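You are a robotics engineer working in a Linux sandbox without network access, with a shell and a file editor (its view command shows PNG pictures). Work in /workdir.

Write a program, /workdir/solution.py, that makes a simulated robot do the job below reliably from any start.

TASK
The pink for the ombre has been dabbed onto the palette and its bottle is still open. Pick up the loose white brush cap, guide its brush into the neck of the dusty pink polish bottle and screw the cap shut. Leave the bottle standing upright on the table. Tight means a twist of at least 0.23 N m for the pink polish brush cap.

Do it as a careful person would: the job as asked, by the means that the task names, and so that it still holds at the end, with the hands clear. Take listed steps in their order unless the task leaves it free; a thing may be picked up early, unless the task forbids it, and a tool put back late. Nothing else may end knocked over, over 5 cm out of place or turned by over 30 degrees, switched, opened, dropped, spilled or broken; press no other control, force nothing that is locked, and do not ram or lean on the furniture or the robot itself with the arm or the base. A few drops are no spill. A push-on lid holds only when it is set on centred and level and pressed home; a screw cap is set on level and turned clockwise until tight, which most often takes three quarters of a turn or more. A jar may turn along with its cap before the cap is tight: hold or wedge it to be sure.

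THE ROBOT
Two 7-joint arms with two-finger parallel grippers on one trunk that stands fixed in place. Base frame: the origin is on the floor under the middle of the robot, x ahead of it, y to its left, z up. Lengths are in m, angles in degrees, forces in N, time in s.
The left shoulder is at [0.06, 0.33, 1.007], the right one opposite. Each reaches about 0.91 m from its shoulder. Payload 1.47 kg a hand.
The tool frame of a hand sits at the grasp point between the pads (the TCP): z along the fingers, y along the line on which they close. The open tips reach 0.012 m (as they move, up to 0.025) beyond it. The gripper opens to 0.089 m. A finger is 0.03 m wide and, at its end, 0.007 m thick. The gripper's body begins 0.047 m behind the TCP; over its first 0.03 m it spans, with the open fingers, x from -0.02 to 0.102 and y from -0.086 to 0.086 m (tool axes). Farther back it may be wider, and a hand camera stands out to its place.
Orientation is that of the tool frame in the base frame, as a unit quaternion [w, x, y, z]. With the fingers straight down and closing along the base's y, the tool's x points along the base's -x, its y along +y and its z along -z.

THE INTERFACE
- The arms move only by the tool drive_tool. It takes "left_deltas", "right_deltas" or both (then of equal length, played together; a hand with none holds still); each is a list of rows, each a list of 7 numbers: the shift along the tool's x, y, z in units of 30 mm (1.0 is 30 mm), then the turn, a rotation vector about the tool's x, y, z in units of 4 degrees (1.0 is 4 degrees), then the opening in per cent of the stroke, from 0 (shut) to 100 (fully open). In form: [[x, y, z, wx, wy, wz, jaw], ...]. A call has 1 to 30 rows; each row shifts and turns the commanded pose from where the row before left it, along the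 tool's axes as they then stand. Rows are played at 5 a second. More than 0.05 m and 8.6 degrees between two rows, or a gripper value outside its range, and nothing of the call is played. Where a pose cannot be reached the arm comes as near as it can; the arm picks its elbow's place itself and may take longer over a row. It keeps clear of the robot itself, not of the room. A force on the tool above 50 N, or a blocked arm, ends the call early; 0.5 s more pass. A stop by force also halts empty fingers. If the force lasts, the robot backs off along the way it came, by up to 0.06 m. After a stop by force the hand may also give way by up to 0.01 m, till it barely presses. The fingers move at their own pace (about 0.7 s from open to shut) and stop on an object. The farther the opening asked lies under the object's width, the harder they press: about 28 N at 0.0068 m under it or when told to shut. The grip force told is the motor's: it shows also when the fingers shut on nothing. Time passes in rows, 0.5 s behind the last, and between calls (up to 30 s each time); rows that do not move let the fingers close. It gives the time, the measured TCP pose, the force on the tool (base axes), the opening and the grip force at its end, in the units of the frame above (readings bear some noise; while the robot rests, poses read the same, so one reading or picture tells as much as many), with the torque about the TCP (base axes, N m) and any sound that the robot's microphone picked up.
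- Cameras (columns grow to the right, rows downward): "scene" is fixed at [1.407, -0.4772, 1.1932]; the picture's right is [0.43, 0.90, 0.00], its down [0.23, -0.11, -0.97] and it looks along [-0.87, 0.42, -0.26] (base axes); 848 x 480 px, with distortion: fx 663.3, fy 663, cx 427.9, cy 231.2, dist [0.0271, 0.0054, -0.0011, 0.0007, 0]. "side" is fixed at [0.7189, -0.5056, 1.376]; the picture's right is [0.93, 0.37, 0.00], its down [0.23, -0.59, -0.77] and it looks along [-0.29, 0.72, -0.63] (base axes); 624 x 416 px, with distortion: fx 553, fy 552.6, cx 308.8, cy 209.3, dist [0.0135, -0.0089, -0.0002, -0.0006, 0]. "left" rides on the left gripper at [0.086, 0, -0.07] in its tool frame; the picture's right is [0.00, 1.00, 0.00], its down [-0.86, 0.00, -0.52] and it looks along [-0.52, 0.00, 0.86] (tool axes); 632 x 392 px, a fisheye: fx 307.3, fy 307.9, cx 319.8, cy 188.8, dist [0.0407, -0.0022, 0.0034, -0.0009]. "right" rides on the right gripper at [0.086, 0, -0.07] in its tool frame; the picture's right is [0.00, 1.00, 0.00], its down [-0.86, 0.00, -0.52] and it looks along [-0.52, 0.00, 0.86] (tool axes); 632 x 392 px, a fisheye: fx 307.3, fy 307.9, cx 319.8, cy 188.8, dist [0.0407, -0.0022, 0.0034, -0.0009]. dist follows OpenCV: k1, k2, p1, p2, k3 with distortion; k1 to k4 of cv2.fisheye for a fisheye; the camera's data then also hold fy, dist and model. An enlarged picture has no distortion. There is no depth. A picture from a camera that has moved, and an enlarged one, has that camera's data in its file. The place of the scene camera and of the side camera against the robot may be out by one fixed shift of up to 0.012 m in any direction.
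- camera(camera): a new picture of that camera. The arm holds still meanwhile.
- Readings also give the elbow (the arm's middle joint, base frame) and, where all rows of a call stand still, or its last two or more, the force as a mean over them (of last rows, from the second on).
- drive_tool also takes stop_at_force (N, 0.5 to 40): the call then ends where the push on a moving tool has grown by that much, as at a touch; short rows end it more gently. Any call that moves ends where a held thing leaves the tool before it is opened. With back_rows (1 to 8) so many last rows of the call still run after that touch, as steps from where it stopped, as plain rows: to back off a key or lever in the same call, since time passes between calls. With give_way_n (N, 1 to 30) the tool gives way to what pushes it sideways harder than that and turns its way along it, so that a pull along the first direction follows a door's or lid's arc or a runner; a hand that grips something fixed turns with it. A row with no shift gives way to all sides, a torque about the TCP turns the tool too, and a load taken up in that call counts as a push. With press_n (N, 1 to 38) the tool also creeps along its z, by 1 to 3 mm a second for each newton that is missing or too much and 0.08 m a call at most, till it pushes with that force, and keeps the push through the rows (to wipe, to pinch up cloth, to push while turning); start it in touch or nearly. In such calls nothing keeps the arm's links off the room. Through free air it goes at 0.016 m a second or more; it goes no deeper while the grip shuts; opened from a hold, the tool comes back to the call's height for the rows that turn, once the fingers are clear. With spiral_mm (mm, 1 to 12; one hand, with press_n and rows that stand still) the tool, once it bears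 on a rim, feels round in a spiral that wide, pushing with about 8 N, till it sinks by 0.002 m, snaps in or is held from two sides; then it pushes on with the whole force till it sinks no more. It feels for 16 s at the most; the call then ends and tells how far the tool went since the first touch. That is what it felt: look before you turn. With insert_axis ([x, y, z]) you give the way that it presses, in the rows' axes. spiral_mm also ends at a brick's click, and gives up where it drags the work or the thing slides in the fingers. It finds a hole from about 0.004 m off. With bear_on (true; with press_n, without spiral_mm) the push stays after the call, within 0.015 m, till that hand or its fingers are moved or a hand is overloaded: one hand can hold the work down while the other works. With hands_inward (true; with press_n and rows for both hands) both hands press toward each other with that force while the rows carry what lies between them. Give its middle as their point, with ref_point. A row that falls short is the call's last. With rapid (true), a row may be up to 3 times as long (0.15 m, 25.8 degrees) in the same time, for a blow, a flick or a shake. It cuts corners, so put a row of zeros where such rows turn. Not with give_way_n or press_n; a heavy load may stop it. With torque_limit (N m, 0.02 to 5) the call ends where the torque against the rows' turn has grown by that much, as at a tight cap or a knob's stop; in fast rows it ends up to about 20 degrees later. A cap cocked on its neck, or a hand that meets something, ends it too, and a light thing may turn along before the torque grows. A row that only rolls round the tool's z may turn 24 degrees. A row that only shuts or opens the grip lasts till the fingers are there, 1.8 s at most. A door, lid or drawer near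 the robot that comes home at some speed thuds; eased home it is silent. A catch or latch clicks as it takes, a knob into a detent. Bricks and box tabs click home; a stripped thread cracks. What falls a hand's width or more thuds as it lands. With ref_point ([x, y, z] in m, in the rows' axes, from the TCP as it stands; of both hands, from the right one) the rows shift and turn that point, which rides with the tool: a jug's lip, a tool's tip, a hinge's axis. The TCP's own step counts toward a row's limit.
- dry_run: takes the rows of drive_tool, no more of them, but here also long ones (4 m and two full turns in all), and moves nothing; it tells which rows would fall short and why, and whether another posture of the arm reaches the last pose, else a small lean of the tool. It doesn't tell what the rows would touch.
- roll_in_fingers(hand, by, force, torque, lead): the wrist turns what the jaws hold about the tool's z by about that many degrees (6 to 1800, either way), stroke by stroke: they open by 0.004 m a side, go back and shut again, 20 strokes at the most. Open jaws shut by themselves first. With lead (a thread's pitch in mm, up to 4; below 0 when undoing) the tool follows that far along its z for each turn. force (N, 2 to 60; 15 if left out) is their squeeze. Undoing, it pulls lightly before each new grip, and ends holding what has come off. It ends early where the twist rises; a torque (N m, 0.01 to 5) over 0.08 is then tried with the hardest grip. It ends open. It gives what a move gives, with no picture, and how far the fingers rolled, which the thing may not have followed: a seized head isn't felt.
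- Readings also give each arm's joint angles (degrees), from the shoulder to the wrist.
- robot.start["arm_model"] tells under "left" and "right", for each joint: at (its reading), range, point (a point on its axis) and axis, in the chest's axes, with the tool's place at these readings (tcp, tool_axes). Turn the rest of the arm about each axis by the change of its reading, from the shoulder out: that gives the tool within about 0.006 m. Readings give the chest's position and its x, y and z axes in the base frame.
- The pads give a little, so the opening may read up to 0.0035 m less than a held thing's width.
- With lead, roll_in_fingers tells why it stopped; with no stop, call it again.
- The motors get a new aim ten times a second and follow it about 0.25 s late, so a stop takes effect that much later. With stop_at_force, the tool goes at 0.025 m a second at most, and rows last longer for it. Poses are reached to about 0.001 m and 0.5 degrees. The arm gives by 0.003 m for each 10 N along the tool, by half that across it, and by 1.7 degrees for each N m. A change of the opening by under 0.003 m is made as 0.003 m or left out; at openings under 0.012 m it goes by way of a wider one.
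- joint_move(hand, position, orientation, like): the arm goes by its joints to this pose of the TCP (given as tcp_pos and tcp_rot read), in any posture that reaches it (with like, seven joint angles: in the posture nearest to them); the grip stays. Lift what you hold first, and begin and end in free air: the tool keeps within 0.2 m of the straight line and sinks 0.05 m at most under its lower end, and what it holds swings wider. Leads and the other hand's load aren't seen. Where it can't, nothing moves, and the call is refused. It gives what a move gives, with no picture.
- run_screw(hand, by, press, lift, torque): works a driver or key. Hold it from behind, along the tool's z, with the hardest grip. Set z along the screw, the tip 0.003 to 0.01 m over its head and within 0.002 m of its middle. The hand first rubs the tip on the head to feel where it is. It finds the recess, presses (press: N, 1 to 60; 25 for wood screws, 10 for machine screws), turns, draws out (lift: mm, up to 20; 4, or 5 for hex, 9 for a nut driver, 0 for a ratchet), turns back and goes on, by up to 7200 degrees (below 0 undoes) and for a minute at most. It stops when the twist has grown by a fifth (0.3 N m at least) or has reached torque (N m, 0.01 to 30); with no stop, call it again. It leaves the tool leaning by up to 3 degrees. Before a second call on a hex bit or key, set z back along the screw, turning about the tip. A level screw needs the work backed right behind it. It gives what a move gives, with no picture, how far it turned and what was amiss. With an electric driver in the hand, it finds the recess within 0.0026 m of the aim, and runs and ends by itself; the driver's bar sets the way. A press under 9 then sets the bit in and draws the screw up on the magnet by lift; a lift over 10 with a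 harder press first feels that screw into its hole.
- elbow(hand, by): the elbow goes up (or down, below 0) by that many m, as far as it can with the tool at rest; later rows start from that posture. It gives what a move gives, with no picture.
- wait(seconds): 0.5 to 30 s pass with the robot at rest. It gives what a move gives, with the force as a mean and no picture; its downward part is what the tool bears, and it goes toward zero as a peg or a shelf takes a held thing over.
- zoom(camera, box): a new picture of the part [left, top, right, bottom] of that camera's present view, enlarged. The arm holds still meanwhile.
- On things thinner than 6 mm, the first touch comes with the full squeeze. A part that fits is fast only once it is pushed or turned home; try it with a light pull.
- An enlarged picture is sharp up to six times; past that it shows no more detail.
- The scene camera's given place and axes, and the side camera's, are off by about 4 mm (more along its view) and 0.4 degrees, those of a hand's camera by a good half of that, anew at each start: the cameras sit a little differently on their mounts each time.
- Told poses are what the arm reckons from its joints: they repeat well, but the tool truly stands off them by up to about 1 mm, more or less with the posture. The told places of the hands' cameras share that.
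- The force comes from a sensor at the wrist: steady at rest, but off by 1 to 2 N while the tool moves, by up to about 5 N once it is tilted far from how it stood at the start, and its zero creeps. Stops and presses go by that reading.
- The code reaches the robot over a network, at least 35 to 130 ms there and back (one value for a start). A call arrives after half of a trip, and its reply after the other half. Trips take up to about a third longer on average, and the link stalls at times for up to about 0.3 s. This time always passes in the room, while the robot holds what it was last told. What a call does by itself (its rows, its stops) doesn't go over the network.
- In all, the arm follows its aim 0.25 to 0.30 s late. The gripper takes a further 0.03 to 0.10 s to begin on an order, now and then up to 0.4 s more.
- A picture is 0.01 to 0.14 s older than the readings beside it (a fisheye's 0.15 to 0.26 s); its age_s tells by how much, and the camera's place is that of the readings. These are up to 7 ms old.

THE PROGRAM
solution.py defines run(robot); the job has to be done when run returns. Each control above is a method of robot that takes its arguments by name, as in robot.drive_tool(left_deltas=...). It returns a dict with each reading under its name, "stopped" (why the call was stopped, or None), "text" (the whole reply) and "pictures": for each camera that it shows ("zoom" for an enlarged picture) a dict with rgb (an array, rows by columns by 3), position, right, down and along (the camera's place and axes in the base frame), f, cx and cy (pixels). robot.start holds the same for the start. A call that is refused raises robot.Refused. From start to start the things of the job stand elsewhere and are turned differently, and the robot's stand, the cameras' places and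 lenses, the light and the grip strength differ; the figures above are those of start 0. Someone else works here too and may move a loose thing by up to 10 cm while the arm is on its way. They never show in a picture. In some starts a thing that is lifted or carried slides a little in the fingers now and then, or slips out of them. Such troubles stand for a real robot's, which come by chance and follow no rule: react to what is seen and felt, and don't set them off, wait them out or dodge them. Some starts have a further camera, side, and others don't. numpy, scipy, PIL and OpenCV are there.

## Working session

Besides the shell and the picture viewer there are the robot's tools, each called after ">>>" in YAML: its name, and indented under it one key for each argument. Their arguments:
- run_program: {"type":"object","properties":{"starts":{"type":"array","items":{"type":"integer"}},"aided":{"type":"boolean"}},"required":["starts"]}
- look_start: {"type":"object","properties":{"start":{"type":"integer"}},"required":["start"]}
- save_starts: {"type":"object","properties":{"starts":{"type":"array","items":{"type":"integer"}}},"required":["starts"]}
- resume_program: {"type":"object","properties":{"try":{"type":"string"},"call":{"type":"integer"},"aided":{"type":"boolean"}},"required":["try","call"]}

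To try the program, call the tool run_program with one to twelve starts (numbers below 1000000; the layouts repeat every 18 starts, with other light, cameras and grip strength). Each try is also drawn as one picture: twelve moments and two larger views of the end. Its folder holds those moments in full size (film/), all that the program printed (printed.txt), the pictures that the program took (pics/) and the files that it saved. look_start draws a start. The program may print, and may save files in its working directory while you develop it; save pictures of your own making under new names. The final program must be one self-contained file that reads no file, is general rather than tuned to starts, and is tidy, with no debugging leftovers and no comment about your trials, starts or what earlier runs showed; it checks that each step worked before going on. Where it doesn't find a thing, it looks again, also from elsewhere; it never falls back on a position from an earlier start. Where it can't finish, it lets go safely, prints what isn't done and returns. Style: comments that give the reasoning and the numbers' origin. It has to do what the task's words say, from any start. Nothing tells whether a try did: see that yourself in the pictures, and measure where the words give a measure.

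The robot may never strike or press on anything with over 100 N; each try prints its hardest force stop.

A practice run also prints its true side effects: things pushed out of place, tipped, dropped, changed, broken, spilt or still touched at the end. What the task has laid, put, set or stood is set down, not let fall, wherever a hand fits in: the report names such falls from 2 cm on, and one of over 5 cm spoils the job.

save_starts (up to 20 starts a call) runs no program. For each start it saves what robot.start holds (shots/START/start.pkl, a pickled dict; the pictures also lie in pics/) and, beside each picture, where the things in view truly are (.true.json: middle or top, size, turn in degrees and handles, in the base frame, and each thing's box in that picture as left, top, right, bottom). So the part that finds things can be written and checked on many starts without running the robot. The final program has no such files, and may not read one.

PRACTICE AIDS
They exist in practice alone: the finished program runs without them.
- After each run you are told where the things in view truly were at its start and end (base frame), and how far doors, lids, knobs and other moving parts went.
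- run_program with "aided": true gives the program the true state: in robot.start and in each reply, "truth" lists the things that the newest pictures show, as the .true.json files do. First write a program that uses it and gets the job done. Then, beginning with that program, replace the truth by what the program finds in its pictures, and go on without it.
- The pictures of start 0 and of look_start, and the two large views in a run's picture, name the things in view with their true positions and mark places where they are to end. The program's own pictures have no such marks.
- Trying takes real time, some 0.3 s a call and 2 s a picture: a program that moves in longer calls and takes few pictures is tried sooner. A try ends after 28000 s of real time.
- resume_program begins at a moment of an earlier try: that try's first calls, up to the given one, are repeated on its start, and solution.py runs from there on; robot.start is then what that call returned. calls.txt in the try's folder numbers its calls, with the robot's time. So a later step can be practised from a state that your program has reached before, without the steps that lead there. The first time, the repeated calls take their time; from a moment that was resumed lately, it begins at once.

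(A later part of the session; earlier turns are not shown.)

>>> run_program:
  starts: [120,206,101,112,117,119,123,25]
  aided: true

```text
start 120: the program crashed; ended at 348 s after 305 calls; force stops 0; side effects: pink polish was pushed out of place; pink polish is still touched; picture: runs/040_start120/film.png
truly, at the start (base frame, m): pink polish bottle middle [0.697, 0.242, 0.787], turned -66.0 degrees; pink polish brush cap middle [0.71, -0.165, 0.772], turned 90.0 degrees; ombre sponge middle [0.77, -0.175, 0.768]; acrylic palette middle [0.8, -0.046, 0.764], turned -82.0 degrees; dotting tool middle [0.723, 0.39, 0.764], turned 179.0 degrees; liner brush middle [0.74, 0.395, 0.764], turned -178.0 degrees; red nail tip middle [0.775, 0.244, 0.79], turned -170.0 degrees; tip stand middle [0.78, 0.245, 0.775], turned -170.0 degrees
truly, at the end (base frame, m): pink polish bottle middle [0.63, 0.039, 0.788], turned -84.0 degrees; pink polish brush cap middle [0.644, -0.09, 0.772], turned -179.0 degrees; ombre sponge middle [0.77, -0.175, 0.768]; acrylic palette middle [0.8, -0.046, 0.764], turned -82.0 degrees; red nail tip middle [0.775, 0.244, 0.79], turned -170.0 degrees; tip stand middle [0.78, 0.245, 0.775], turned -170.0 degrees; top gel brush cap middle [0.925, -0.155, 0.803], turned -82.0 degrees; bare nail tip middle [0.845, 0.25, 0.79], turned 175.0 degrees; tip stand middle [0.85, 0.25, 0.775], turned 175.0 degrees; top gel bottle middle [0.925, -0.155, 0.787], turned -82.0 degrees; base gel brush cap middle [0.975, -0.085, 0.803], turned -102.0 degrees; bare nail tip middle [0.962, 0.051, 0.801], turned -177.0 degrees; filter drawer middle [0.858, -0.37, 0.802], slid to -0.0 (shut 0.0, open 0.132); bare nail tip middle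 [0.962, 0.017, 0.801], turned 175.0 degrees; bare nail tip middle [0.962, 0.085, 0.801], turned -179.0 degrees; tip stand middle [0.968, 0.051, 0.785], turned -177.0 degrees
truly, parts that move: long timer button slides from 0 (shut) to 3 (open) mm: -0 at the start, -0 to -0 on the way, -0 at the end; medium timer button slides from 0 (shut) to 3 (open) mm: -0 at the start, -0 to -0 on the way, -0 at the end; short timer button slides from 0 (shut) to 3 (open) mm: -0 at the start, -0 to -0 on the way, -0 at the end; filter drawer slides from 0 (shut) to 132 (open) mm: -0 at the start, -0 to -0 on the way, -0 at the end; pump dish slides from 0 (shut) to 6 (open) mm: -0 at the start, -0 to -0 on the way, -0 at the end
slip lost [ 0.654  -0.1229  0.8285] -> [-0.0775  0.0711] 0.105
Traceback (most recent call last):
  File "solution.py", line 1232, in run
    job.hold_bottle(); job.take_cap()
                       ~~~~~~~~~~~~^^
  File "solution.py", line 1201, in f
    try: r=g(s,*a,**k)
           ~^^^^^^^^^^
  File "solution.py", line 881, in take_cap
    raise Trouble("the right hand did not get hold of the cap")
<run_path>.Trouble: the right hand did not get hold of the cap

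start 206: the program ran to its end; ended at 127 s after 109 calls; force stops 0; side effects: pink polish is still touched; pink polish/cap is still touched; picture: runs/040_start206/film.png
truly, at the start (base frame, m): pink polish bottle middle [0.569, -0.006, 0.787], turned -25.0 degrees; pink polish brush cap middle [0.71, -0.165, 0.772], turned 90.0 degrees; ombre sponge middle [0.77, -0.175, 0.768]; filter drawer middle [0.858, -0.37, 0.802], slid to -0.0 (shut 0.0, open 0.132); pleated filter middle [0.873, -0.37, 0.806], turned -90.0 degrees; purple gel nail tip middle [0.769, -0.524, 0.79], turned 170.0 degrees; tip stand middle [0.775, -0.525, 0.775], turned 170.0 degrees; acrylic palette middle [0.8, -0.046, 0.764], turned -82.0 degrees; dust collector middle [0.885, -0.37, 0.793], turned -90.0 degrees; red nail tip middle [0.775, 0.244, 0.79], turned -170.0 degrees; top gel brush cap middle [0.925, -0.155, 0.803], turned -82.0 degrees
truly, at the end (base frame, m): pink polish bottle middle [0.562, 0.056, 0.788], turned -16.0 degrees; pink polish brush cap middle [0.564, 0.055, 0.869], turned 51.0 degrees; acrylic palette middle [0.8, -0.046, 0.764], turned -82.0 degrees; red nail tip middle [0.775, 0.244, 0.79], turned -170.0 degrees; tip stand middle [0.78, 0.245, 0.775], turned -170.0 degrees; ombre sponge middle [0.77, -0.175, 0.768]; bare nail tip middle [0.845, 0.25, 0.79], turned 175.0 degrees; tip stand middle [0.85, 0.25, 0.775], turned 175.0 degrees; dotting tool middle [0.723, 0.39, 0.764], turned 179.0 degrees; liner brush middle [0.74, 0.395, 0.764], turned -178.0 degrees; bare nail tip middle [0.962, 0.051, 0.801], turned -177.0 degrees; bare nail tip middle [0.962, 0.085, 0.801], turned -179.0 degrees; bare nail tip middle [0.962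, 0.119, 0.801], turned 178.0 degrees; tip stand middle [0.968, 0.051, 0.785], turned -177.0 degrees; tip stand middle [0.968, 0.085, 0.785], turned -179.0 degrees; stand rail middle [0.968, 0.085, 0.765], turned -90.0 degrees
truly, parts that move: filter drawer slides from 0 (shut) to 132 (open) mm: -0 at the start, -0 to -0 on the way, -0 at the end; long timer button slides from 0 (shut) to 3 (open) mm: -0 at the start, -0 to -0 on the way, -0 at the end; medium timer button slides from 0 (shut) to 3 (open) mm: -0 at the start, -0 to -0 on the way, -0 at the end; pump dish slides from 0 (shut) to 6 (open) mm: -0 at the start, -0 to -0 on the way, -0 at the end; short timer button slides from 0 (shut) to 3 (open) mm: -0 at the start, -0 to -0 on the way, -0 at the end
slip lost [ 0.6461 -0.1572  0.8292] -> [-0.0558  0.1229] 0.135
grip 16.8 0.0231
aimed [0.5615 0.0566 0.8149]

start 101: the program ran to its end; ended at 272 s after 216 calls; force stops 0; side effects: pink polish is still touched; picture: runs/040_start101/film.png
truly, at the start (base frame, m): pink polish bottle middle [0.695, 0.155, 0.787], turned 135.0 degrees; pink polish brush cap middle [0.71, -0.165, 0.772], turned 90.0 degrees; ombre sponge middle [0.77, -0.175, 0.768]; red nail tip middle [0.775, 0.244, 0.79], turned -170.0 degrees
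truly, at the end (base frame, m): pink polish bottle middle [0.628, 0.043, 0.788], turned 124.0 degrees; pink polish brush cap middle [0.653, 0.014, 0.772], turned 9.0 degrees; acrylic palette middle [0.8, -0.046, 0.764], turned -82.0 degrees; red nail tip middle [0.775, 0.244, 0.79], turned -170.0 degrees; tip stand middle [0.78, 0.245, 0.775], turned -170.0 degrees; ombre sponge middle [0.77, -0.175, 0.768]; bare nail tip middle [0.845, 0.25, 0.79], turned 175.0 degrees; tip stand middle [0.85, 0.25, 0.775], turned 175.0 degrees; bare nail tip middle [0.962, 0.051, 0.801], turned -177.0 degrees; bare nail tip middle [0.962, 0.017, 0.801], turned 175.0 degrees; bare nail tip middle [0.962, 0.085, 0.801], turned -179.0 degrees; purple gel nail tip middle [0.769, -0.524, 0.79], turned 170.0 degrees; tip stand middle [0.968, 0.051, 0.785], turned -177.0 degrees; filter drawer middle [0.858, -0.37, 0.802], slid to -0.0 (shut 0.0, open 0.132); tip stand middle [0.968, 0.017, 0.785], turned 175.0 degrees; tip stand middle [0.968, 0.085, 0.785], turned -179.0 degrees
truly, parts that move: long timer button slides from 0 (shut) to 3 (open) mm: -0 at the start, -0 to -0 on the way, -0 at the end; medium timer button slides from 0 (shut) to 3 (open) mm: -0 at the start, -0 to -0 on the way, -0 at the end; short timer button slides from 0 (shut) to 3 (open) mm: -0 at the start, -0 to -0 on the way, -0 at the end; dryer fan turns from 0 (shut) to 360 (open) degrees: 0 at the start, 0 to 0 on the way, 0 at the end; filter drawer slides from 0 (shut) to 132 (open) mm: -0 at the start, -0 to -0 on the way, -0 at the end; pump dish slides from 0 (shut) to 6 (open) mm: -0 at the start, -0 to -0 on the way, -0 at the end
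slip lost [ 0.662  -0.1328  0.8291] -> [-0.0317  0.0307] 0.044
slip lost [ 0.6443 -0.1101  0.8547] -> [-0.0113  0.0935] 0.094
slip lost [ 0.6484 -0.1173  0.8267] -> [0.0044 0.1356] 0.136
slip lost [ 0.6432 -0.1092  0.8415] -> [-0.0006  0.1203] 0.12

start 112: the program ran to its end; ended at 53 s after 46 calls; force stops 0; side effects: pink polish is still touched; pink polish/cap is still touched; picture: runs/040_start112/film.png
truly, at the start (base frame, m): pink polish bottle middle [0.586, 0.058, 0.787], turned 162.0 degrees; dotting tool middle [0.773, 0.39, 0.764], turned 179.0 degrees; red nail tip middle [0.825, 0.244, 0.79], turned -170.0 degrees; liner brush middle [0.79, 0.395, 0.764], turned -178.0 degrees; tip stand middle [0.83, 0.245, 0.775], turned -170.0 degrees; bare nail tip middle [0.895, 0.25, 0.79], turned 175.0 degrees; tip stand middle [0.9, 0.25, 0.775], turned 175.0 degrees; pink polish brush cap middle [0.76, -0.165, 0.772], turned 90.0 degrees; long timer button middle [0.99, 0.36, 0.865], slid to -0.0 (shut 0.0, open 0.003)
truly, at the end (base frame, m): pink polish bottle middle [0.586, 0.058, 0.788], turned 162.0 degrees; pink polish brush cap middle [0.587, 0.057, 0.866], turned 83.0 degrees; acrylic palette middle [0.85, -0.046, 0.764], turned -82.0 degrees; red nail tip middle [0.825, 0.244, 0.79], turned -170.0 degrees; tip stand middle [0.83, 0.245, 0.775], turned -170.0 degrees; ombre sponge middle [0.82, -0.175, 0.768]; bare nail tip middle [0.895, 0.25, 0.79], turned 175.0 degrees; tip stand middle [0.9, 0.25, 0.775], turned 175.0 degrees; dotting tool middle [0.773, 0.39, 0.764], turned 179.0 degrees; liner brush middle [0.79, 0.395, 0.764], turned -178.0 degrees; bare nail tip middle [1.012, 0.085, 0.801],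 turned -179.0 degrees; bare nail tip middle [1.012, 0.119, 0.801], turned 178.0 degrees; tip stand middle [1.018, 0.051, 0.785], turned -177.0 degrees; tip stand middle [1.018, 0.085, 0.785], turned -179.0 degrees; stand rail middle [1.018, 0.085, 0.765], turned -90.0 degrees; tip stand middle [1.018, 0.119, 0.785], turned 178.0 degrees
truly, parts that move: long timer button slides from 0 (shut) to 3 (open) mm: -0 at the start, -0 to -0 on the way, -0 at the end; filter drawer slides from 0 (shut) to 132 (open) mm: -0 at the start, -0 to -0 on the way, -0 at the end; pump dish slides from 0 (shut) to 6 (open) mm: -0 at the start, -0 to -0 on the way, -0 at the end
grip 15.9 0.0235
aimed None

start 117: the program ran to its end; ended at 78 s after 64 calls; force stops 0; side effects: pink polish is still touched; pink polish/cap is still touched; picture: runs/040_start117/film.png
truly, at the start (base frame, m): pink polish bottle middle [0.535, -0.07, 0.787], turned -163.0 degrees; pink polish brush cap middle [0.66, -0.165, 0.772], turned 90.0 degrees; ombre sponge middle [0.72, -0.175, 0.768]; filter drawer middle [0.808, -0.37, 0.802], slid to -0.0 (shut 0.0, open 0.132); pleated filter middle [0.823, -0.37, 0.806], turned -90.0 degrees; collector fan middle [0.824, -0.37, 0.782], turned to 0.0 degrees (shut 0.0, open 360.0); purple gel nail tip middle [0.719, -0.524, 0.79], turned 170.0 degrees; dust collector middle [0.835, -0.37, 0.793], turned -90.0 degrees; tip stand middle [0.725, -0.525, 0.775], turned 170.0 degrees; top gel brush cap middle [0.875, -0.155, 0.803], turned -82.0 degrees; lamp arm middle [0.93, -0.319, 1.167], turned to 0.0 degrees (shut 0.0, open 70.0); collector switch middle [0.905, -0.414, 0.83], slid to 0.0 (shut 0.0, open 0.016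); acrylic palette middle [0.75, -0.046, 0.764], turned -82.0 degrees; pump dish middle [0.935, -0.205, 0.856], slid to -0.0 (shut 0.0, open 0.006); top gel bottle middle [0.875, -0.155, 0.787], turned -82.0 degrees; pump head middle [0.935, -0.205, 0.807], turned -90.0 degrees
truly, at the end (base frame, m): pink polish bottle middle [0.536, -0.07, 0.788], turned -162.0 degrees; pink polish brush cap middle [0.536, -0.071, 0.866], turned -169.0 degrees; acrylic palette middle [0.75, -0.046, 0.764], turned -82.0 degrees; ombre sponge middle [0.72, -0.175, 0.768]; top gel bottle middle [0.875, -0.155, 0.787], turned -82.0 degrees; top gel brush cap middle [0.875, -0.155, 0.803], turned -82.0 degrees; red nail tip middle [0.725, 0.244, 0.79], turned -170.0 degrees; tip stand middle [0.73, 0.245, 0.775], turned -170.0 degrees; bare nail tip middle [0.912, 0.017, 0.801], turned 175.0 degrees; tip stand middle [0.918, 0.017, 0.785], turned 175.0 degrees; base gel bottle middle [0.925, -0.085, 0.787], turned -102.0 degrees; base gel brush cap middle [0.925, -0.085, 0.803], turned -102.0 degrees; bare nail tip middle [0.912, 0.051, 0.801], turned -177.0 degrees; tip stand middle [0.918, 0.051, 0.785], turned -177.0 degrees; bare nail tip middle [0.795, 0.25, 0.79], turned 175.0 degrees; filter drawer middle [0.808, -0.37, 0.802], slid to -0.0 (shut 0.0, open 0.132)
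truly, parts that move: filter drawer slides from 0 (shut) to 132 (open) mm: -0 at the start, -0 to -0 on the way, -0 at the end; collector fan turns from 0 (shut) to 360 (open) degrees: 0 at the start, 0 to 0 on the way, 0 at the end; lamp arm turns from 0 (shut) to 70 (open) degrees: 0 at the start, 0 to 0 on the way, 0 at the end; collector switch slides from 0 (shut) to 16 (open) mm: 0 at the start, 0 to 0 on the way, 0 at the end; pump dish slides from 0 (shut) to 6 (open) mm: -0 at the start, -0 to -0 on the way, -0 at the end; long timer button slides from 0 (shut) to 3 (open) mm: -0 at the start, -0 to -0 on the way, -0 at the end
slip lost [ 0.6449 -0.2228  0.8596] -> [-0.09    0.0442] 0.1
grip 18.4 0.0236
aimed None

start 119: the program ran to its end; ended at 64 s after 55 calls; force stops 0; side effects: pink polish is still touched; pink polish/cap is still touched; picture: runs/040_start119/film.png
truly, at the start (base frame, m): pink polish bottle middle [0.695, 0.155, 0.787], turned 135.0 degrees; pink polish brush cap middle [0.71, -0.165, 0.772], turned 90.0 degrees; ombre sponge middle [0.77, -0.175, 0.768]
truly, at the end (base frame, m): pink polish bottle middle [0.625, 0.042, 0.788], turned 129.0 degrees; pink polish brush cap middle [0.625, 0.041, 0.87], turned 85.0 degrees; acrylic palette middle [0.8, -0.046, 0.764], turned -82.0 degrees; red nail tip middle [0.775, 0.244, 0.79], turned -170.0 degrees; tip stand middle [0.78, 0.245, 0.775], turned -170.0 degrees; ombre sponge middle [0.77, -0.175, 0.768]; bare nail tip middle [0.845, 0.25, 0.79], turned 175.0 degrees; tip stand middle [0.85, 0.25, 0.775], turned 175.0 degrees; bare nail tip middle [0.962, 0.051, 0.801], turned -177.0 degrees; bare nail tip middle [0.962, 0.017, 0.801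], turned 175.0 degrees; bare nail tip middle [0.962, 0.085, 0.801], turned -179.0 degrees; tip stand middle [0.968, 0.051, 0.785], turned -177.0 degrees; tip stand middle [0.968, 0.017, 0.785], turned 175.0 degrees; tip stand middle [0.968, 0.085, 0.785], turned -179.0 degrees; stand rail middle [0.968, 0.085, 0.765], turned -90.0 degrees; bare nail tip middle [0.962, 0.119, 0.801], turned 178.0 degrees
truly, parts that move: long timer button slides from 0 (shut) to 3 (open) mm: -0 at the start, -0 to -0 on the way, -0 at the end; medium timer button slides from 0 (shut) to 3 (open) mm: -0 at the start, -0 to -0 on the way, -0 at the end; short timer button slides from 0 (shut) to 3 (open) mm: -0 at the start, -0 to -0 on the way, -0 at the end; filter drawer slides from 0 (shut) to 132 (open) mm: -0 at the start, -0 to -0 on the way, -0 at the end; pump dish slides from 0 (shut) to 6 (open) mm: -0 at the start, -0 to -0 on the way, -0 at the end
grip 18.7 0.0231
aimed [0.6258 0.0416 0.815 ]

start 123: the program ran to its end; ended at 51 s after 46 calls; force stops 0; side effects: pink polish is still touched; pink polish/cap is still touched; picture: runs/040_start123/film.png
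truly, at the start (base frame, m): pink polish bottle middle [0.527, -0.02, 0.787], turned 48.0 degrees; red nail tip middle [0.775, 0.244, 0.79], turned -170.0 degrees; pink polish brush cap middle [0.71, -0.165, 0.772], turned 90.0 degrees
truly, at the end (base frame, m): pink polish bottle middle [0.527, -0.02, 0.788], turned 49.0 degrees; pink polish brush cap middle [0.528, -0.022, 0.867], turned 73.0 degrees; acrylic palette middle [0.8, -0.046, 0.764], turned -82.0 degrees; ombre sponge middle [0.77, -0.175, 0.768]; red nail tip middle [0.775, 0.244, 0.79], turned -170.0 degrees; tip stand middle [0.78, 0.245, 0.775], turned -170.0 degrees; bare nail tip middle [0.845, 0.25, 0.79], turned 175.0 degrees; tip stand middle [0.85, 0.25, 0.775], turned 175.0 degrees; bare nail tip middle [0.962, 0.017, 0.801], turned 175.0 degrees; tip stand middle [0.968, 0.017, 0.785], turned 175.0 degrees; bare nail tip middle [0.962, 0.051, 0.801], turned -177.0 degrees; tip stand middle [0.968, 0.051, 0.785], turned -177.0 degrees
truly, parts that move: long timer button slides from 0 (shut) to 3 (open) mm: -0 at the start, -0 to -0 on the way, -0 at the end; medium timer button slides from 0 (shut) to 3 (open) mm: -0 at the start, -0 to -0 on the way, -0 at the end; short timer button slides from 0 (shut) to 3 (open) mm: -0 at the start, -0 to -0 on the way, -0 at the end; dryer fan turns from 0 (shut) to 360 (open) degrees: 0 at the start, 0 to 0 on the way, 0 at the end; filter drawer slides from 0 (shut) to 132 (open) mm: -0 at the start, -0 to -0 on the way, -0 at the end; collector switch slides from 0 (shut) to 16 (open) mm: 0 at the start, 0 to 0 on the way, 0 at the end; pump dish slides from 0 (shut) to 6 (open) mm: -0 at the start, -0 to -0 on the way, -0 at the end
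grip 16.2 0.0235
aimed None

start 25: the program ran to its end; ended at 64 s after 55 calls; force stops 0; side effects: pink polish was pushed out of place; pink polish is still touched; pink polish/cap is still touched; picture: runs/040_start25/film.png
truly, at the start (base frame, m): pink polish bottle middle [0.687, 0.221, 0.787], turned -64.0 degrees; pink polish brush cap middle [0.76, -0.165, 0.772], turned 90.0 degrees; ombre sponge middle [0.82, -0.175, 0.768]
truly, at the end (base frame, m): pink polish bottle middle [0.626, 0.044, 0.788], turned -76.0 degrees; pink polish brush cap middle [0.626, 0.043, 0.868], turned 83.0 degrees; acrylic palette middle [0.85, -0.046, 0.764], turned -82.0 degrees; red nail tip middle [0.825, 0.244, 0.79], turned -170.0 degrees; tip stand middle [0.83, 0.245, 0.775], turned -170.0 degrees; ombre sponge middle [0.82, -0.175, 0.768]; bare nail tip middle [0.895, 0.25, 0.79], turned 175.0 degrees; tip stand middle [0.9, 0.25, 0.775], turned 175.0 degrees; dotting tool middle [0.773, 0.39, 0.764], turned 179.0 degrees; liner brush middle [0.79, 0.395, 0.764], turned -178.0 degrees; bare nail tip middle [1.012, 0.051, 0.801], turned -177.0 degrees; bare nail tip middle [1.012, 0.085, 0.801], turned -179.0 degrees; tip stand middle [1.018, 0.051, 0.785], turned -177.0 degrees; tip stand middle [1.018, 0.085, 0.785], turned -179.0 degrees; stand rail middle [1.018, 0.085, 0.765], turned -90.0 degrees; tip stand middle [1.018, 0.017, 0.785], turned 175.0 degrees
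truly, parts that move: filter drawer slides from 0 (shut) to 132 (open) mm: -0 at the start, -0 to -0 on the way, -0 at the end; medium timer button slides from 0 (shut) to 3 (open) mm: -0 at the start, -0 to -0 on the way, -0 at the end
grip 18.5 0.0233
aimed [0.6266 0.0429 0.815 ]
```

```bash
cd /workdir; head -12 runs/040_start120/dev.log | cut -c1-200; grep -v "would fall short\|lying_cap_in -> None" runs/040_start120/dev.log | cut -c1-200 | sed -n '/> recover/,$p' | grep "grab_cap\|lying_cap\|lay_cap\|zoom right\|hanging_grasp\|set_down" | head -60; for s in 112 117 123; do grep "reckon\|held_brush_in -> None" runs/040_start$s/dev.log | cut -c1-200; done
```

```text
bottle_in_any -> [0.6959 0.2391 0.7597]
> park left
  #1 joint_move 't: 6.2\nleft_tcp_pos: [0.5601, 0.3198, 0.9697]\nleft_tcp_rot: [0.213, 0.785, -0.453, 0.366]\nleft_ft_force: [0.4, 0.5, 0.6]\nleft_moment: [0.01, 0.07, -0.06]\nleft_gripper_width: 0.08
  #2 t=7.4 left n=1 p=[0.56, 0.3198, 0.9698] F=[0.3, 0.5, 0.7] w=0.0361 g=0.0 q=[   8    0  -24  128   62   57 -114]
  #3 t=8.2 left n=1 p=[0.56, 0.3198, 0.9698] F=[0.4, 0.4, 0.5] w=0.0361 g=0.0 q=[   8    0  -24  128   62   57 -114]
< park None foot [0.6959 0.2391 0.7597]
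> take_bottle
> park right
  #4 joint_move 't: 10.5\nleft_tcp_pos: [0.56, 0.3197, 0.9698]\nleft_tcp_rot: [0.213, 0.785, -0.453, 0.366]\nleft_ft_force: [0.5, 0.4, 0.6]\nleft_moment: [0.03, 0.09, -0.07]\nleft_gripper_width: 0.036
  #5 t=11.7 right n=1 p=[0.56, -0.32, 0.9699] F=[-1.2, -0.5, 0.1] w=0.0356 g=0.0 q=[  25   24  -53  104   60   96 -133]
  #6 t=12.5 right n=1 p=[0.56, -0.32, 0.9699] F=[-1.0, -0.5, 0.4] w=0.0356 g=0.1 q=[  25   24  -53  104   60   96 -133]
< park None foot [0.6959 0.2391 0.7597]
  #57 zoom right bottle=[0.63, 0.039, 0.788] yaw -85.0 tilt 0 cap=[0.59, -0.042, 0.772] yaw 125.0 tilt 91
lying_cap_in -> (array([ 0.616 , -0.0212,  0.7721]), array([0.7902, 0.6128, 0.    ]))
> hanging_grasp
< hanging_grasp None foot [0.6292 0.0402 0.7603]
> lay_cap_handy 0
> grab_cap ('right', np.float64(37.79384070038459), 90, 1, np.float64(-0.0), np.float64(-0.0))
  #69 zoom right bottle=[0.63, 0.039, 0.787] yaw -85.0 tilt 0 cap=[0.59, -0.042, 0.772] yaw 125.0 tilt 91
lying_cap_in -> (array([ 0.6182, -0.0207,  0.7721]), array([0.818 , 0.5752, 0.    ]))
  #71 zoom right bottle=[0.63, 0.039, 0.787] yaw -85.0 tilt 0 cap=[0.59, -0.042, 0.772] yaw 125.0 tilt 91
lying_cap_in -> (array([ 0.6169, -0.0205,  0.7721]), array([ 0.8226,  0.5686, -0.    ]))
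< grab_cap False foot [0.6292 0.0402 0.7603]
< lay_cap_handy False foot [0.6292 0.0402 0.7603]
> hanging_grasp
< hanging_grasp None foot [0.6292 0.0402 0.7603]
> lay_cap_handy 0
> grab_cap ('right', np.float64(34.65388015303811), 90, 1, np.float64(-0.0), np.float64(-0.0))
  #90 zoom right bottle=[0.63, 0.039, 0.787] yaw -85.0 tilt 0 cap=[0.588, -0.04, 0.772] yaw 125.0 tilt 91
lying_cap_in -> (array([ 0.614 , -0.0167,  0.7721]), array([0.8119, 0.5838, 0.    ]))
  #92 zoom right bottle=[0.63, 0.039, 0.787] yaw -85.0 tilt 0 cap=[0.588, -0.04, 0.772] yaw 125.0 tilt 91
lying_cap_in -> (array([ 0.6143, -0.0175,  0.7721]), array([ 0.8158,  0.5783, -0.    ]))
< grab_cap False foot [0.6292 0.0402 0.7603]
< lay_cap_handy False foot [0.6292 0.0402 0.7603]
> hanging_grasp
< hanging_grasp None foot [0.6292 0.0402 0.7603]
> lay_cap_handy 1
> grab_cap ('right', np.float64(35.32982119768071), 70, 1, np.float64(-0.0), np.float64(-0.0))
  #111 zoom right bottle=[0.63, 0.039, 0.787] yaw -85.0 tilt 0 cap=[0.586, -0.037, 0.772] yaw 125.0 tilt 91
lying_cap_in -> (array([ 0.6143, -0.0169,  0.7721]), array([0.8127, 0.5826, 0.    ]))
  #113 zoom right bottle=[0.63, 0.039, 0.787] yaw -85.0 tilt 0 cap=[0.586, -0.037, 0.772] yaw 125.0 tilt 91
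lying_cap_in -> (array([ 0.6125, -0.0151,  0.7721]), array([0.8115, 0.5843, 0.    ]))
< grab_cap False foot [0.6292 0.0402 0.7603]
< lay_cap_handy False foot [0.6292 0.0402 0.7603]
> hanging_grasp
< hanging_grasp None foot [0.6292 0.0402 0.7603]
> lay_cap_handy 1
> grab_cap ('right', np.float64(35.75442763740104), 70, 1, np.float64(-0.0), np.float64(-0.0))
  #132 zoom right bottle=[0.63, 0.039, 0.787] yaw -85.0 tilt 0 cap=[0.585, -0.035, 0.772] yaw 126.0 tilt 91
lying_cap_in -> (array([ 0.611 , -0.0141,  0.7721]), array([0.8081, 0.5891, 0.    ]))
  #134 zoom right bottle=[0.63, 0.039, 0.787] yaw -85.0 tilt 0 cap=[0.585, -0.035, 0.772] yaw 126.0 tilt 91
lying_cap_in -> (array([ 0.6113, -0.0132,  0.7721]), array([0.8079, 0.5893, 0.    ]))
< grab_cap False foot [0.6292 0.0402 0.7603]
< lay_cap_handy False foot [0.6292 0.0402 0.7603]
> hanging_grasp
< hanging_grasp None foot [0.6292 0.0402 0.7603]
> lay_cap_handy 2
> grab_cap ('right', np.float64(36.10761456317899), 55, 1, np.float64(-0.0), np.float64(-0.0))
  #153 zoom right bottle=[0.63, 0.039, 0.787] yaw -85.0 tilt 0 cap=[0.583, -0.034, 0.772] yaw 126.0 tilt 91
lying_cap_in -> (array([ 0.6092, -0.01  ,  0.7721]), array([ 0.8058,  0.5922, -0.    ]))
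  #155 zoom right bottle=[0.63, 0.039, 0.787] yaw -85.0 tilt 0 cap=[0.583, -0.034, 0.772] yaw 126.0 tilt 91
lying_cap_in -> (array([ 0.6103, -0.0104,  0.7721]), array([0.8052, 0.593 , 0.    ]))
< grab_cap False foot [0.6292 0.0402 0.7603]
< lay_cap_handy False foot [0.6292 0.0402 0.7603]
> hanging_grasp
< hanging_grasp None foot [0.6292 0.0402 0.7603]
> lay_cap_handy 2
> grab_cap ('right', np.float64(36.36928323043468), 55, 1, np.float64(-0.0), np.float64(-0.0))
  #174 zoom right bottle=[0.63, 0.039, 0.787] yaw -85.0 tilt 0 cap=[0.582, -0.032, 0.772] yaw 127.0 tilt 91
lying_cap_in -> (array([ 0.6094, -0.0102,  0.7721]), array([ 0.798 ,  0.6027, -0.    ]))
  #176 zoom right bottle=[0.63, 0.039, 0.787] yaw -85.0 tilt 0 cap=[0.582, -0.032, 0.772] yaw 127.0 tilt 91
lying_cap_in -> (array([ 0.6086, -0.0088,  0.7721]), array([ 0.7966,  0.6045, -0.    ]))
reckon -> (array([ 0.0273, -0.0009,  0.0585]), array([ 0.6693, -0.0199,  0.7427]), array([0.5865, 0.0584, 0.8152]), np.float64(1.5703225620353174))
reckon -> (array([ 0.0274, -0.0007,  0.0581]), array([ 0.6697, -0.021 ,  0.7423]), array([0.5862, 0.0582, 0.8152]), np.float64(1.6872685605447764))
reckon -> (array([ 0.0291, -0.001 ,  0.0571]), array([ 0.6957, -0.0156,  0.7181]), array([0.5869, 0.0575, 0.8158]), np.float64(7.08692026492037))
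reckon -> (array([ 0.0285, -0.0001,  0.0606]), array([0.6496, 0.0082, 0.7602]), array([ 0.537 , -0.0702,  0.8151]), np.float64(0.41239189238753754))
reckon -> (array([ 0.0295, -0.0005,  0.0604]), array([0.6533, 0.004 , 0.7571]), array([ 0.537 , -0.0707,  0.815 ]), np.float64(3.058049943028644))
reckon -> (array([ 0.0298, -0.0004,  0.0611]), array([0.6515, 0.0038, 0.7586]), array([ 0.5367, -0.0701,  0.8153]), np.float64(4.005512507665246))
reckon -> (array([ 0.0271, -0.0004,  0.0567]), array([0.6622, 0.0036, 0.7493]), array([ 0.5268, -0.0228,  0.8149]), np.float64(1.0616666628768763))
reckon -> (array([0.0263, 0.    , 0.0583]), array([0.6645, 0.0012, 0.7473]), array([ 0.5268, -0.0204,  0.8151]), np.float64(1.2280863512432338))
reckon -> (array([ 0.0274, -0.0013,  0.0562]), array([0.7068, 0.0032, 0.7074]), array([ 0.528 , -0.0201,  0.8145]), np.float64(8.704372327902426))
```

View /workdir/runs/040_start120/film.png

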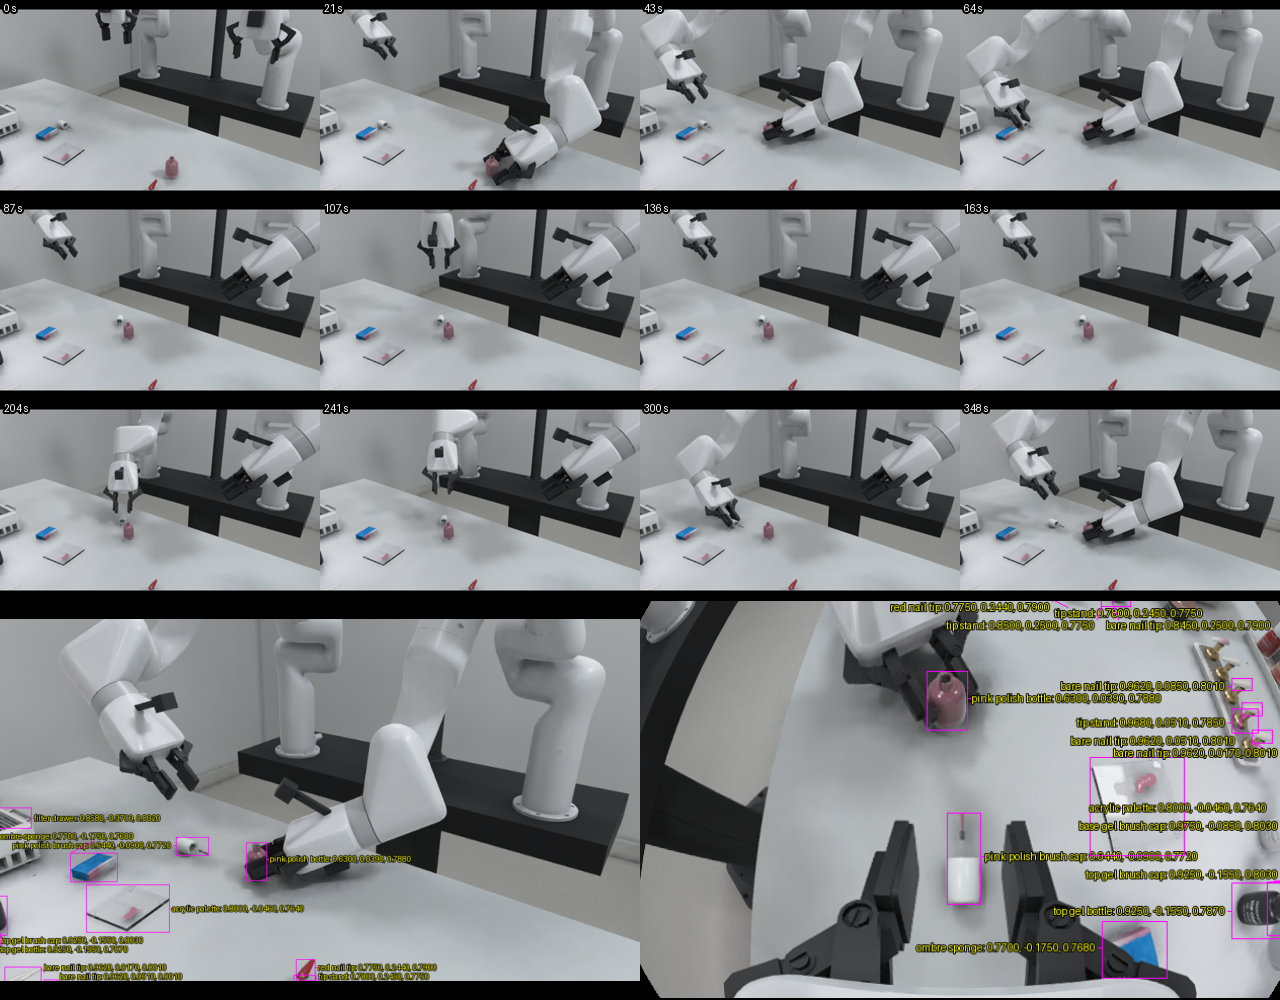

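```bash
cd /workdir; grep -B7 "< grab_cap False" runs/040_start120/dev.log | cut -c1-150 | sed -n '1,8p;64,90p'; grep -c joint_move runs/040_start120/dev.log; for s in 120 206 101 112 117 119 123 25; do grep -m1 -A1 "> see_bottle 0.04$" runs/040_start$s/dev.log >/dev/null; grep "left n=22" runs/040_start$s/dev.log | head -1 | cut -c1-140; done
```

```text
  #35 t=45.5 right n=1 p=[0.7091, -0.1926, 0.82] F=[-1.2, -0.7, 0.2] w=0.0356 g=0.1 q=[  19   58  -37   73   81   86 -126]
  #36 t=47.7 right n=8 p=[0.7095, -0.1935, 0.789] F=[-1.2, -0.7, 0.1] w=0.0356 g=0.1 q=[  18   61  -35   72   82   84 -128]
  #37 t=53.3 right n=1 p=[0.7095, -0.1933, 0.7903] F=[-1.1, -0.5, 0.6] w=0.0235 g=5.9 q=[  18   61  -35   72   82   84 -128]
  #38 t=54.3 right n=2 p=[0.7095, -0.1933, 0.7903] F=[-1.1, -0.6, 0.5] w=0.0235 g=5.8 q=[  18   61  -35   72   82   84 -128]
  #39 t=55.3 right n=1 p=[0.7095, -0.1933, 0.7903] F=[-1.0, -0.8, 0.2] w=0.0361 g=0.1 q=[  18   61  -35   72   82   84 -128]
  #40 t=56.1 right n=1 p=[0.7096, -0.1933, 0.7903] F=[-1.0, -0.7, 0.4] w=0.0361 g=0.1 q=[  18   61  -35   72   82   84 -128]
  #41 t=57.5 right n=4 p=[0.7083, -0.1933, 0.8897] F=[-1.3, -0.4, 0.0] w=0.0361 g=0.2 q=[  20   52  -39   73   78   89 -121]
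< grab_cap False foot [0.6292 0.0402 0.7603]
  #198 t=257.6 right n=1 p=[0.5573, -0.0453, 0.8213] F=[-0.4, -0.7, 0.4] w=0.0363 g=0.0 q=[  69   27  -39  125  140   23 -132]
  #199 t=259.8 right n=8 p=[0.5573, -0.0446, 0.7908] F=[-0.3, -0.6, 0.1] w=0.0363 g=0.0 q=[  69   32  -38  124  144   27 -134]
  #200 t=265.4 right n=1 p=[0.5573, -0.0446, 0.7907] F=[-0.3, -0.5, 0.0] w=0.0235 g=6.4 q=[  69   32  -38  124  144   27 -134]
  #201 t=266.4 right n=2 p=[0.5573, -0.0446, 0.7907] F=[-0.5, -0.5, 0.1] w=0.0235 g=6.1 q=[  69   32  -38  124  144   27 -134]
  #202 t=267.4 right n=1 p=[0.5573, -0.0446, 0.7907] F=[-0.3, -0.5, 0.0] w=0.0361 g=0.1 q=[  69   32  -39  124  144   27 -134]
  #203 t=268.2 right n=1 p=[0.5573, -0.0446, 0.7907] F=[-0.3, -0.4, 0.1] w=0.0361 g=0.1 q=[  69   32  -39  124  144   27 -134]
  #204 t=269.6 right n=4 p=[0.5564, -0.0443, 0.891] F=[-0.5, -0.6, 0.0] w=0.0361 g=0.0 q=[  69   16  -37  124  127   13 -123]
< grab_cap False foot [0.6292 0.0402 0.7603]
--
  #252 t=329.9 right n=1 p=[0.6455, -0.1174, 0.8199] F=[-1.3, -0.6, -0.3] w=0.0356 g=0.0 q=[  32   46  -35   93   81   77 -130]
  #253 t=332.1 right n=8 p=[0.6452, -0.1164, 0.7895] F=[-1.2, -0.8, 0.0] w=0.0356 g=0.1 q=[  31   50  -35   92   84   76 -132]
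  #254 t=333.3 right n=1 p=[0.646, -0.1174, 0.7894] F=[-1.1, -0.9, 0.0] w=0.0235 g=5.9 q=[  31   50  -35   92   84   76 -132]
  #255 t=334.3 right n=2 p=[0.646, -0.1174, 0.7895] F=[-1.1, -0.5, 0.0] w=0.0235 g=5.6 q=[  31   50  -35   92   84   76 -132]
  #256 t=335.3 right n=1 p=[0.646, -0.1174, 0.7895] F=[-1.2, -0.9, 0.1] w=0.0363 g=0.1 q=[  31   50  -35   92   84   76 -132]
  #257 t=336.1 right n=1 p=[0.646, -0.1174, 0.7895] F=[-1.2, -0.5, 0.0] w=0.0363 g=0.1 q=[  31   50  -35   92   84   76 -132]
  #258 t=337.5 right n=4 p=[0.6454, -0.1172, 0.8893] F=[-1.1, -0.8, -0.3] w=0.0363 g=0.1 q=[  34   40  -39   93   77   80 -124]
< grab_cap False foot [0.6295 0.0395 0.7602]
--
  #263 t=340.5 right n=1 p=[0.6446, -0.1171, 0.8199] F=[-1.2, -0.5, 0.1] w=0.0363 g=0.1 q=[  33   46  -37   93   82   77 -130]
  #264 t=342.7 right n=8 p=[0.6448, -0.1173, 0.7898] F=[-1.3, -0.9, -0.1] w=0.0361 g=0.1 q=[  31   50  -35   93   84   76 -132]
  #265 t=343.7 right n=1 p=[0.6447, -0.1173, 0.7898] F=[-1.4, -0.7, 0.0] w=0.0235 g=6.2 q=[  31   50  -35   93   84   76 -132]
  #266 t=344.7 right n=2 p=[0.6447, -0.1173, 0.7898] F=[-1.1, -0.4, -0.1] w=0.0235 g=6.3 q=[  31   50  -35   93   84   76 -132]
  #267 t=345.7 right n=1 p=[0.6447, -0.1173, 0.7899] F=[-1.2, -0.8, 0.1] w=0.0361 g=0.0 q=[  31   50  -35   93   84   76 -132]
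  #268 t=346.4 right n=1 p=[0.6447, -0.1173, 0.7898] F=[-1.5, -0.8, 0.2] w=0.0361 g=0.1 q=[  31   50  -35   93   84   76 -132]
  #269 t=347.8 right n=4 p=[0.6435, -0.1173, 0.8897] F=[-1.2, -0.4, -0.1] w=0.0361 g=0.1 q=[  35   39  -40   94   78   79 -124]
< grab_cap False foot [0.6295 0.0395 0.7602]
29
  #12 t=20.8 left n=22 p=[0.688, 0.2513, 0.7827] F=[0.4, 1.4, 1.3] w=0.0601 g=0.5 q=[  12   38  -15  115  127   51 -149] stopped in row 19 (
  #12 t=19.1 left n=22 p=[0.5621, 0.0052, 0.7826] F=[0.1, -0.3, 0.5] w=0.0603 g=0.1 q=[  40   34  -18  122  129   55 -152] stopped in row 18
  #12 t=17.8 left n=22 p=[0.6887, 0.1626, 0.7831] F=[-0.3, 0.7, 0.7] w=0.06 g=0.2 q=[  28   42  -24  112  129   54 -144] stopped in row 18 (
  #12 t=18.2 left n=22 p=[0.5813, 0.0674, 0.7827] F=[-1.0, 0.3, 1.1] w=0.0595 g=0.4 q=[  36   33  -21  126  129   56 -152] stopped in row 18
  #12 t=20.2 left n=22 p=[0.5349, -0.0629, 0.7825] F=[-0.2, 0.7, 0.4] w=0.06 g=0.1 q=[  38   35   -8  118  127   49 -153] stopped in row 18 
  #12 t=18.2 left n=22 p=[0.688, 0.1593, 0.7827] F=[0.2, -0.3, 1.0] w=0.0595 g=0.0 q=[  28   42  -24  111  129   54 -144] stopped in row 18 
  #12 t=18.5 left n=22 p=[0.5253, -0.0109, 0.7827] F=[-0.1, 0.0, -0.2] w=0.0601 g=0.3 q=[  43   32  -18  127  129   55 -154] stopped in row 
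  #12 t=17.5 left n=22 p=[0.6775, 0.2302, 0.7827] F=[-0.5, 0.2, 1.4] w=0.06 g=0.0 q=[  26   40  -28  117  131   57 -145] stopped in row 19 (
```

```bash
cd /workdir; sed -n '/> set_cap_on/,/> screw_cap/p' runs/038_start121/dev.log | cut -c1-210; grep "PRINT twist" runs/038_start121/dev.log | awk '{printf "%s:%s ",$3,$4} END{print ""}'
```

```text
> set_cap_on [0.629  0.0402 0.8143]
  #48 t=60.9 right n=3 p=[0.6255, 0.0233, 0.886] F=[0.4, 0.1, -0.2] w=0.023 g=28.2 q=[ 65  47 -57  93  84  68  76]
  #49 t=61.7 right n=1 p=[0.6264, 0.024, 0.8871] F=[0.4, 0.1, -0.1] w=0.023 g=27.7 q=[ 65  47 -57  93  84  68  76]
  #50 t=62.5 right n=1 p=[0.6269, 0.0229, 0.8868] F=[0.4, 0.0, 0.0] w=0.023 g=27.6 q=[ 65  47 -57  93  84  68  76]
  #51 t=63.3 right n=1 p=[0.6264, 0.0241, 0.8869] F=[0.4, 0.1, -0.1] w=0.023 g=27.9 q=[ 65  47 -57  93  84  68  76]
  #52 t=65.9 right n=10 p=[0.6268, 0.0239, 0.85] F=[0.3, -0.4, 0.8] w=0.023 g=27.6 q=[ 63  49 -54  93  87  66  73]
  #53 t=66.7 right n=1 p=[0.6267, 0.0239, 0.85] F=[0.4, -0.1, 1.3] w=0.023 g=28.1 q=[ 63  49 -54  93  87  66  73]
  #54 t=67.5 right n=1 p=[0.6273, 0.023, 0.8497] F=[0.5, -0.1, -0.1] w=0.023 g=28.4 q=[ 63  49 -54  93  87  66  73]
  #55 t=68.4 right n=1 p=[0.627, 0.0234, 0.8498] F=[0.4, 0.1, 0.1] w=0.023 g=27.9 q=[ 63  49 -54  93  87  66  73]
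  #56 t=71.5 right n=20 p=[0.6264, 0.0233, 0.8429] F=[1.1, 0.3, 0.4] w=0.023 g=27.7 q=[ 63  50 -53  93  87  65  72] stopped in row 12 (right hand): the force on the tool changed by as much as was asked; the com
  #57 t=88.7 right n=3 p=[0.6263, 0.0243, 0.8429] F=[0.2, -1.6, 6.1] w=0.023 g=28.1 q=[ 61  47 -49  94  85  61  73] the right tool went since the first touch: [-0.0006, 0.001, -0.0002]
PRINT rim depth 0.004150447496283884 0.004150447496283884
> draw_brush_out 0.9015504474962839
  #58 t=90.0 right n=15 p=[0.6259, 0.0251, 0.8494] F=[0.2, 0.2, 6.1] w=0.023 g=28.3 q=[ 60  46 -48  94  84  62  72] stopped in row 4 (right hand): the force on the tool changed by as much as was asked; the comm
  #59 t=91.0 right n=1 p=[0.6246, 0.0259, 0.8445] F=[0.4, 0.2, -0.3] w=0.0352 g=0.1 q=[ 60  47 -48  94  84  62  73]
  #60 t=91.8 right n=1 p=[0.6246, 0.0258, 0.8445] F=[0.5, 0.2, -0.2] w=0.0352 g=0.0 q=[ 60  47 -48  94  84  62  73]
  #61 t=92.8 left n=1 p=[0.6232, 0.0491, 0.7872] F=[0.6, -0.3, -0.2] w=0.0602 g=0.0 q=[  52   43  -37  118  133   61 -141]
  #62 t=93.6 left n=1 p=[0.6231, 0.0491, 0.7871] F=[0.3, -0.3, -0.3] w=0.0602 g=0.1 q=[  52   43  -37  118  133   61 -141]
  #63 t=94.4 left n=1 p=[0.6228, 0.0493, 0.7861] F=[0.2, -0.4, -0.1] w=0.0602 g=0.0 q=[  52   43  -37  118  133   61 -141]
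  #64 t=96.2 left n=1 p=[0.6229, 0.0493, 0.7862] F=[0.4, -0.3, -0.1] w=0.0326 g=27.4 q=[  52   43  -37  118  133   61 -141]
  #65 t=97.2 left n=2 p=[0.6229, 0.0493, 0.7862] F=[0.6, -0.2, -0.3] w=0.0326 g=28.0 q=[  52   43  -37  118  133   61 -141]
< draw_brush_out False foot [0.6299 0.0394 0.7593]
< set_cap_on True foot [0.6299 0.0394 0.7593]
< insert_brush [0.629  0.0402 0.8143] foot [0.6299 0.0394 0.7593]
< put_cap_on [0.629  0.0402 0.8143] foot [0.6299 0.0394 0.7593]
> screw_cap [0.629  0.0402 0.8143]
12:0.057 24:0.091 36:0.099 48:0.09 12:0.004 24:0.009 36:-0.037 48:-0.076 12:-0.001 24:0.012 36:0.001 48:-0.014 12:0.023 24:0.037 36:0.066 48:0.067 12:-0.003 24:0.033 36:-0.011 48:0.005 12:-0.016 24:-0.026 36:0.003 48:0.032 12:-0.023 24:-0.016 36:-0.035 48:0.011 12:0.012 24:0.012 36:-0.008 48:0.008 12:-0.0 24:0.036 36:0.018 48:0.02 12:0.008 24:-0.012 36:-0.011 48:0.051 12:0.007 24:0.036 36:0.044 48:-0.049 12:-0.013 24:-0.047 36:-0.014 48:0.114 3:0.179 6:0.238 9:0.293 12:0.378 3:0.222 6:0.28 9:0.342 
```

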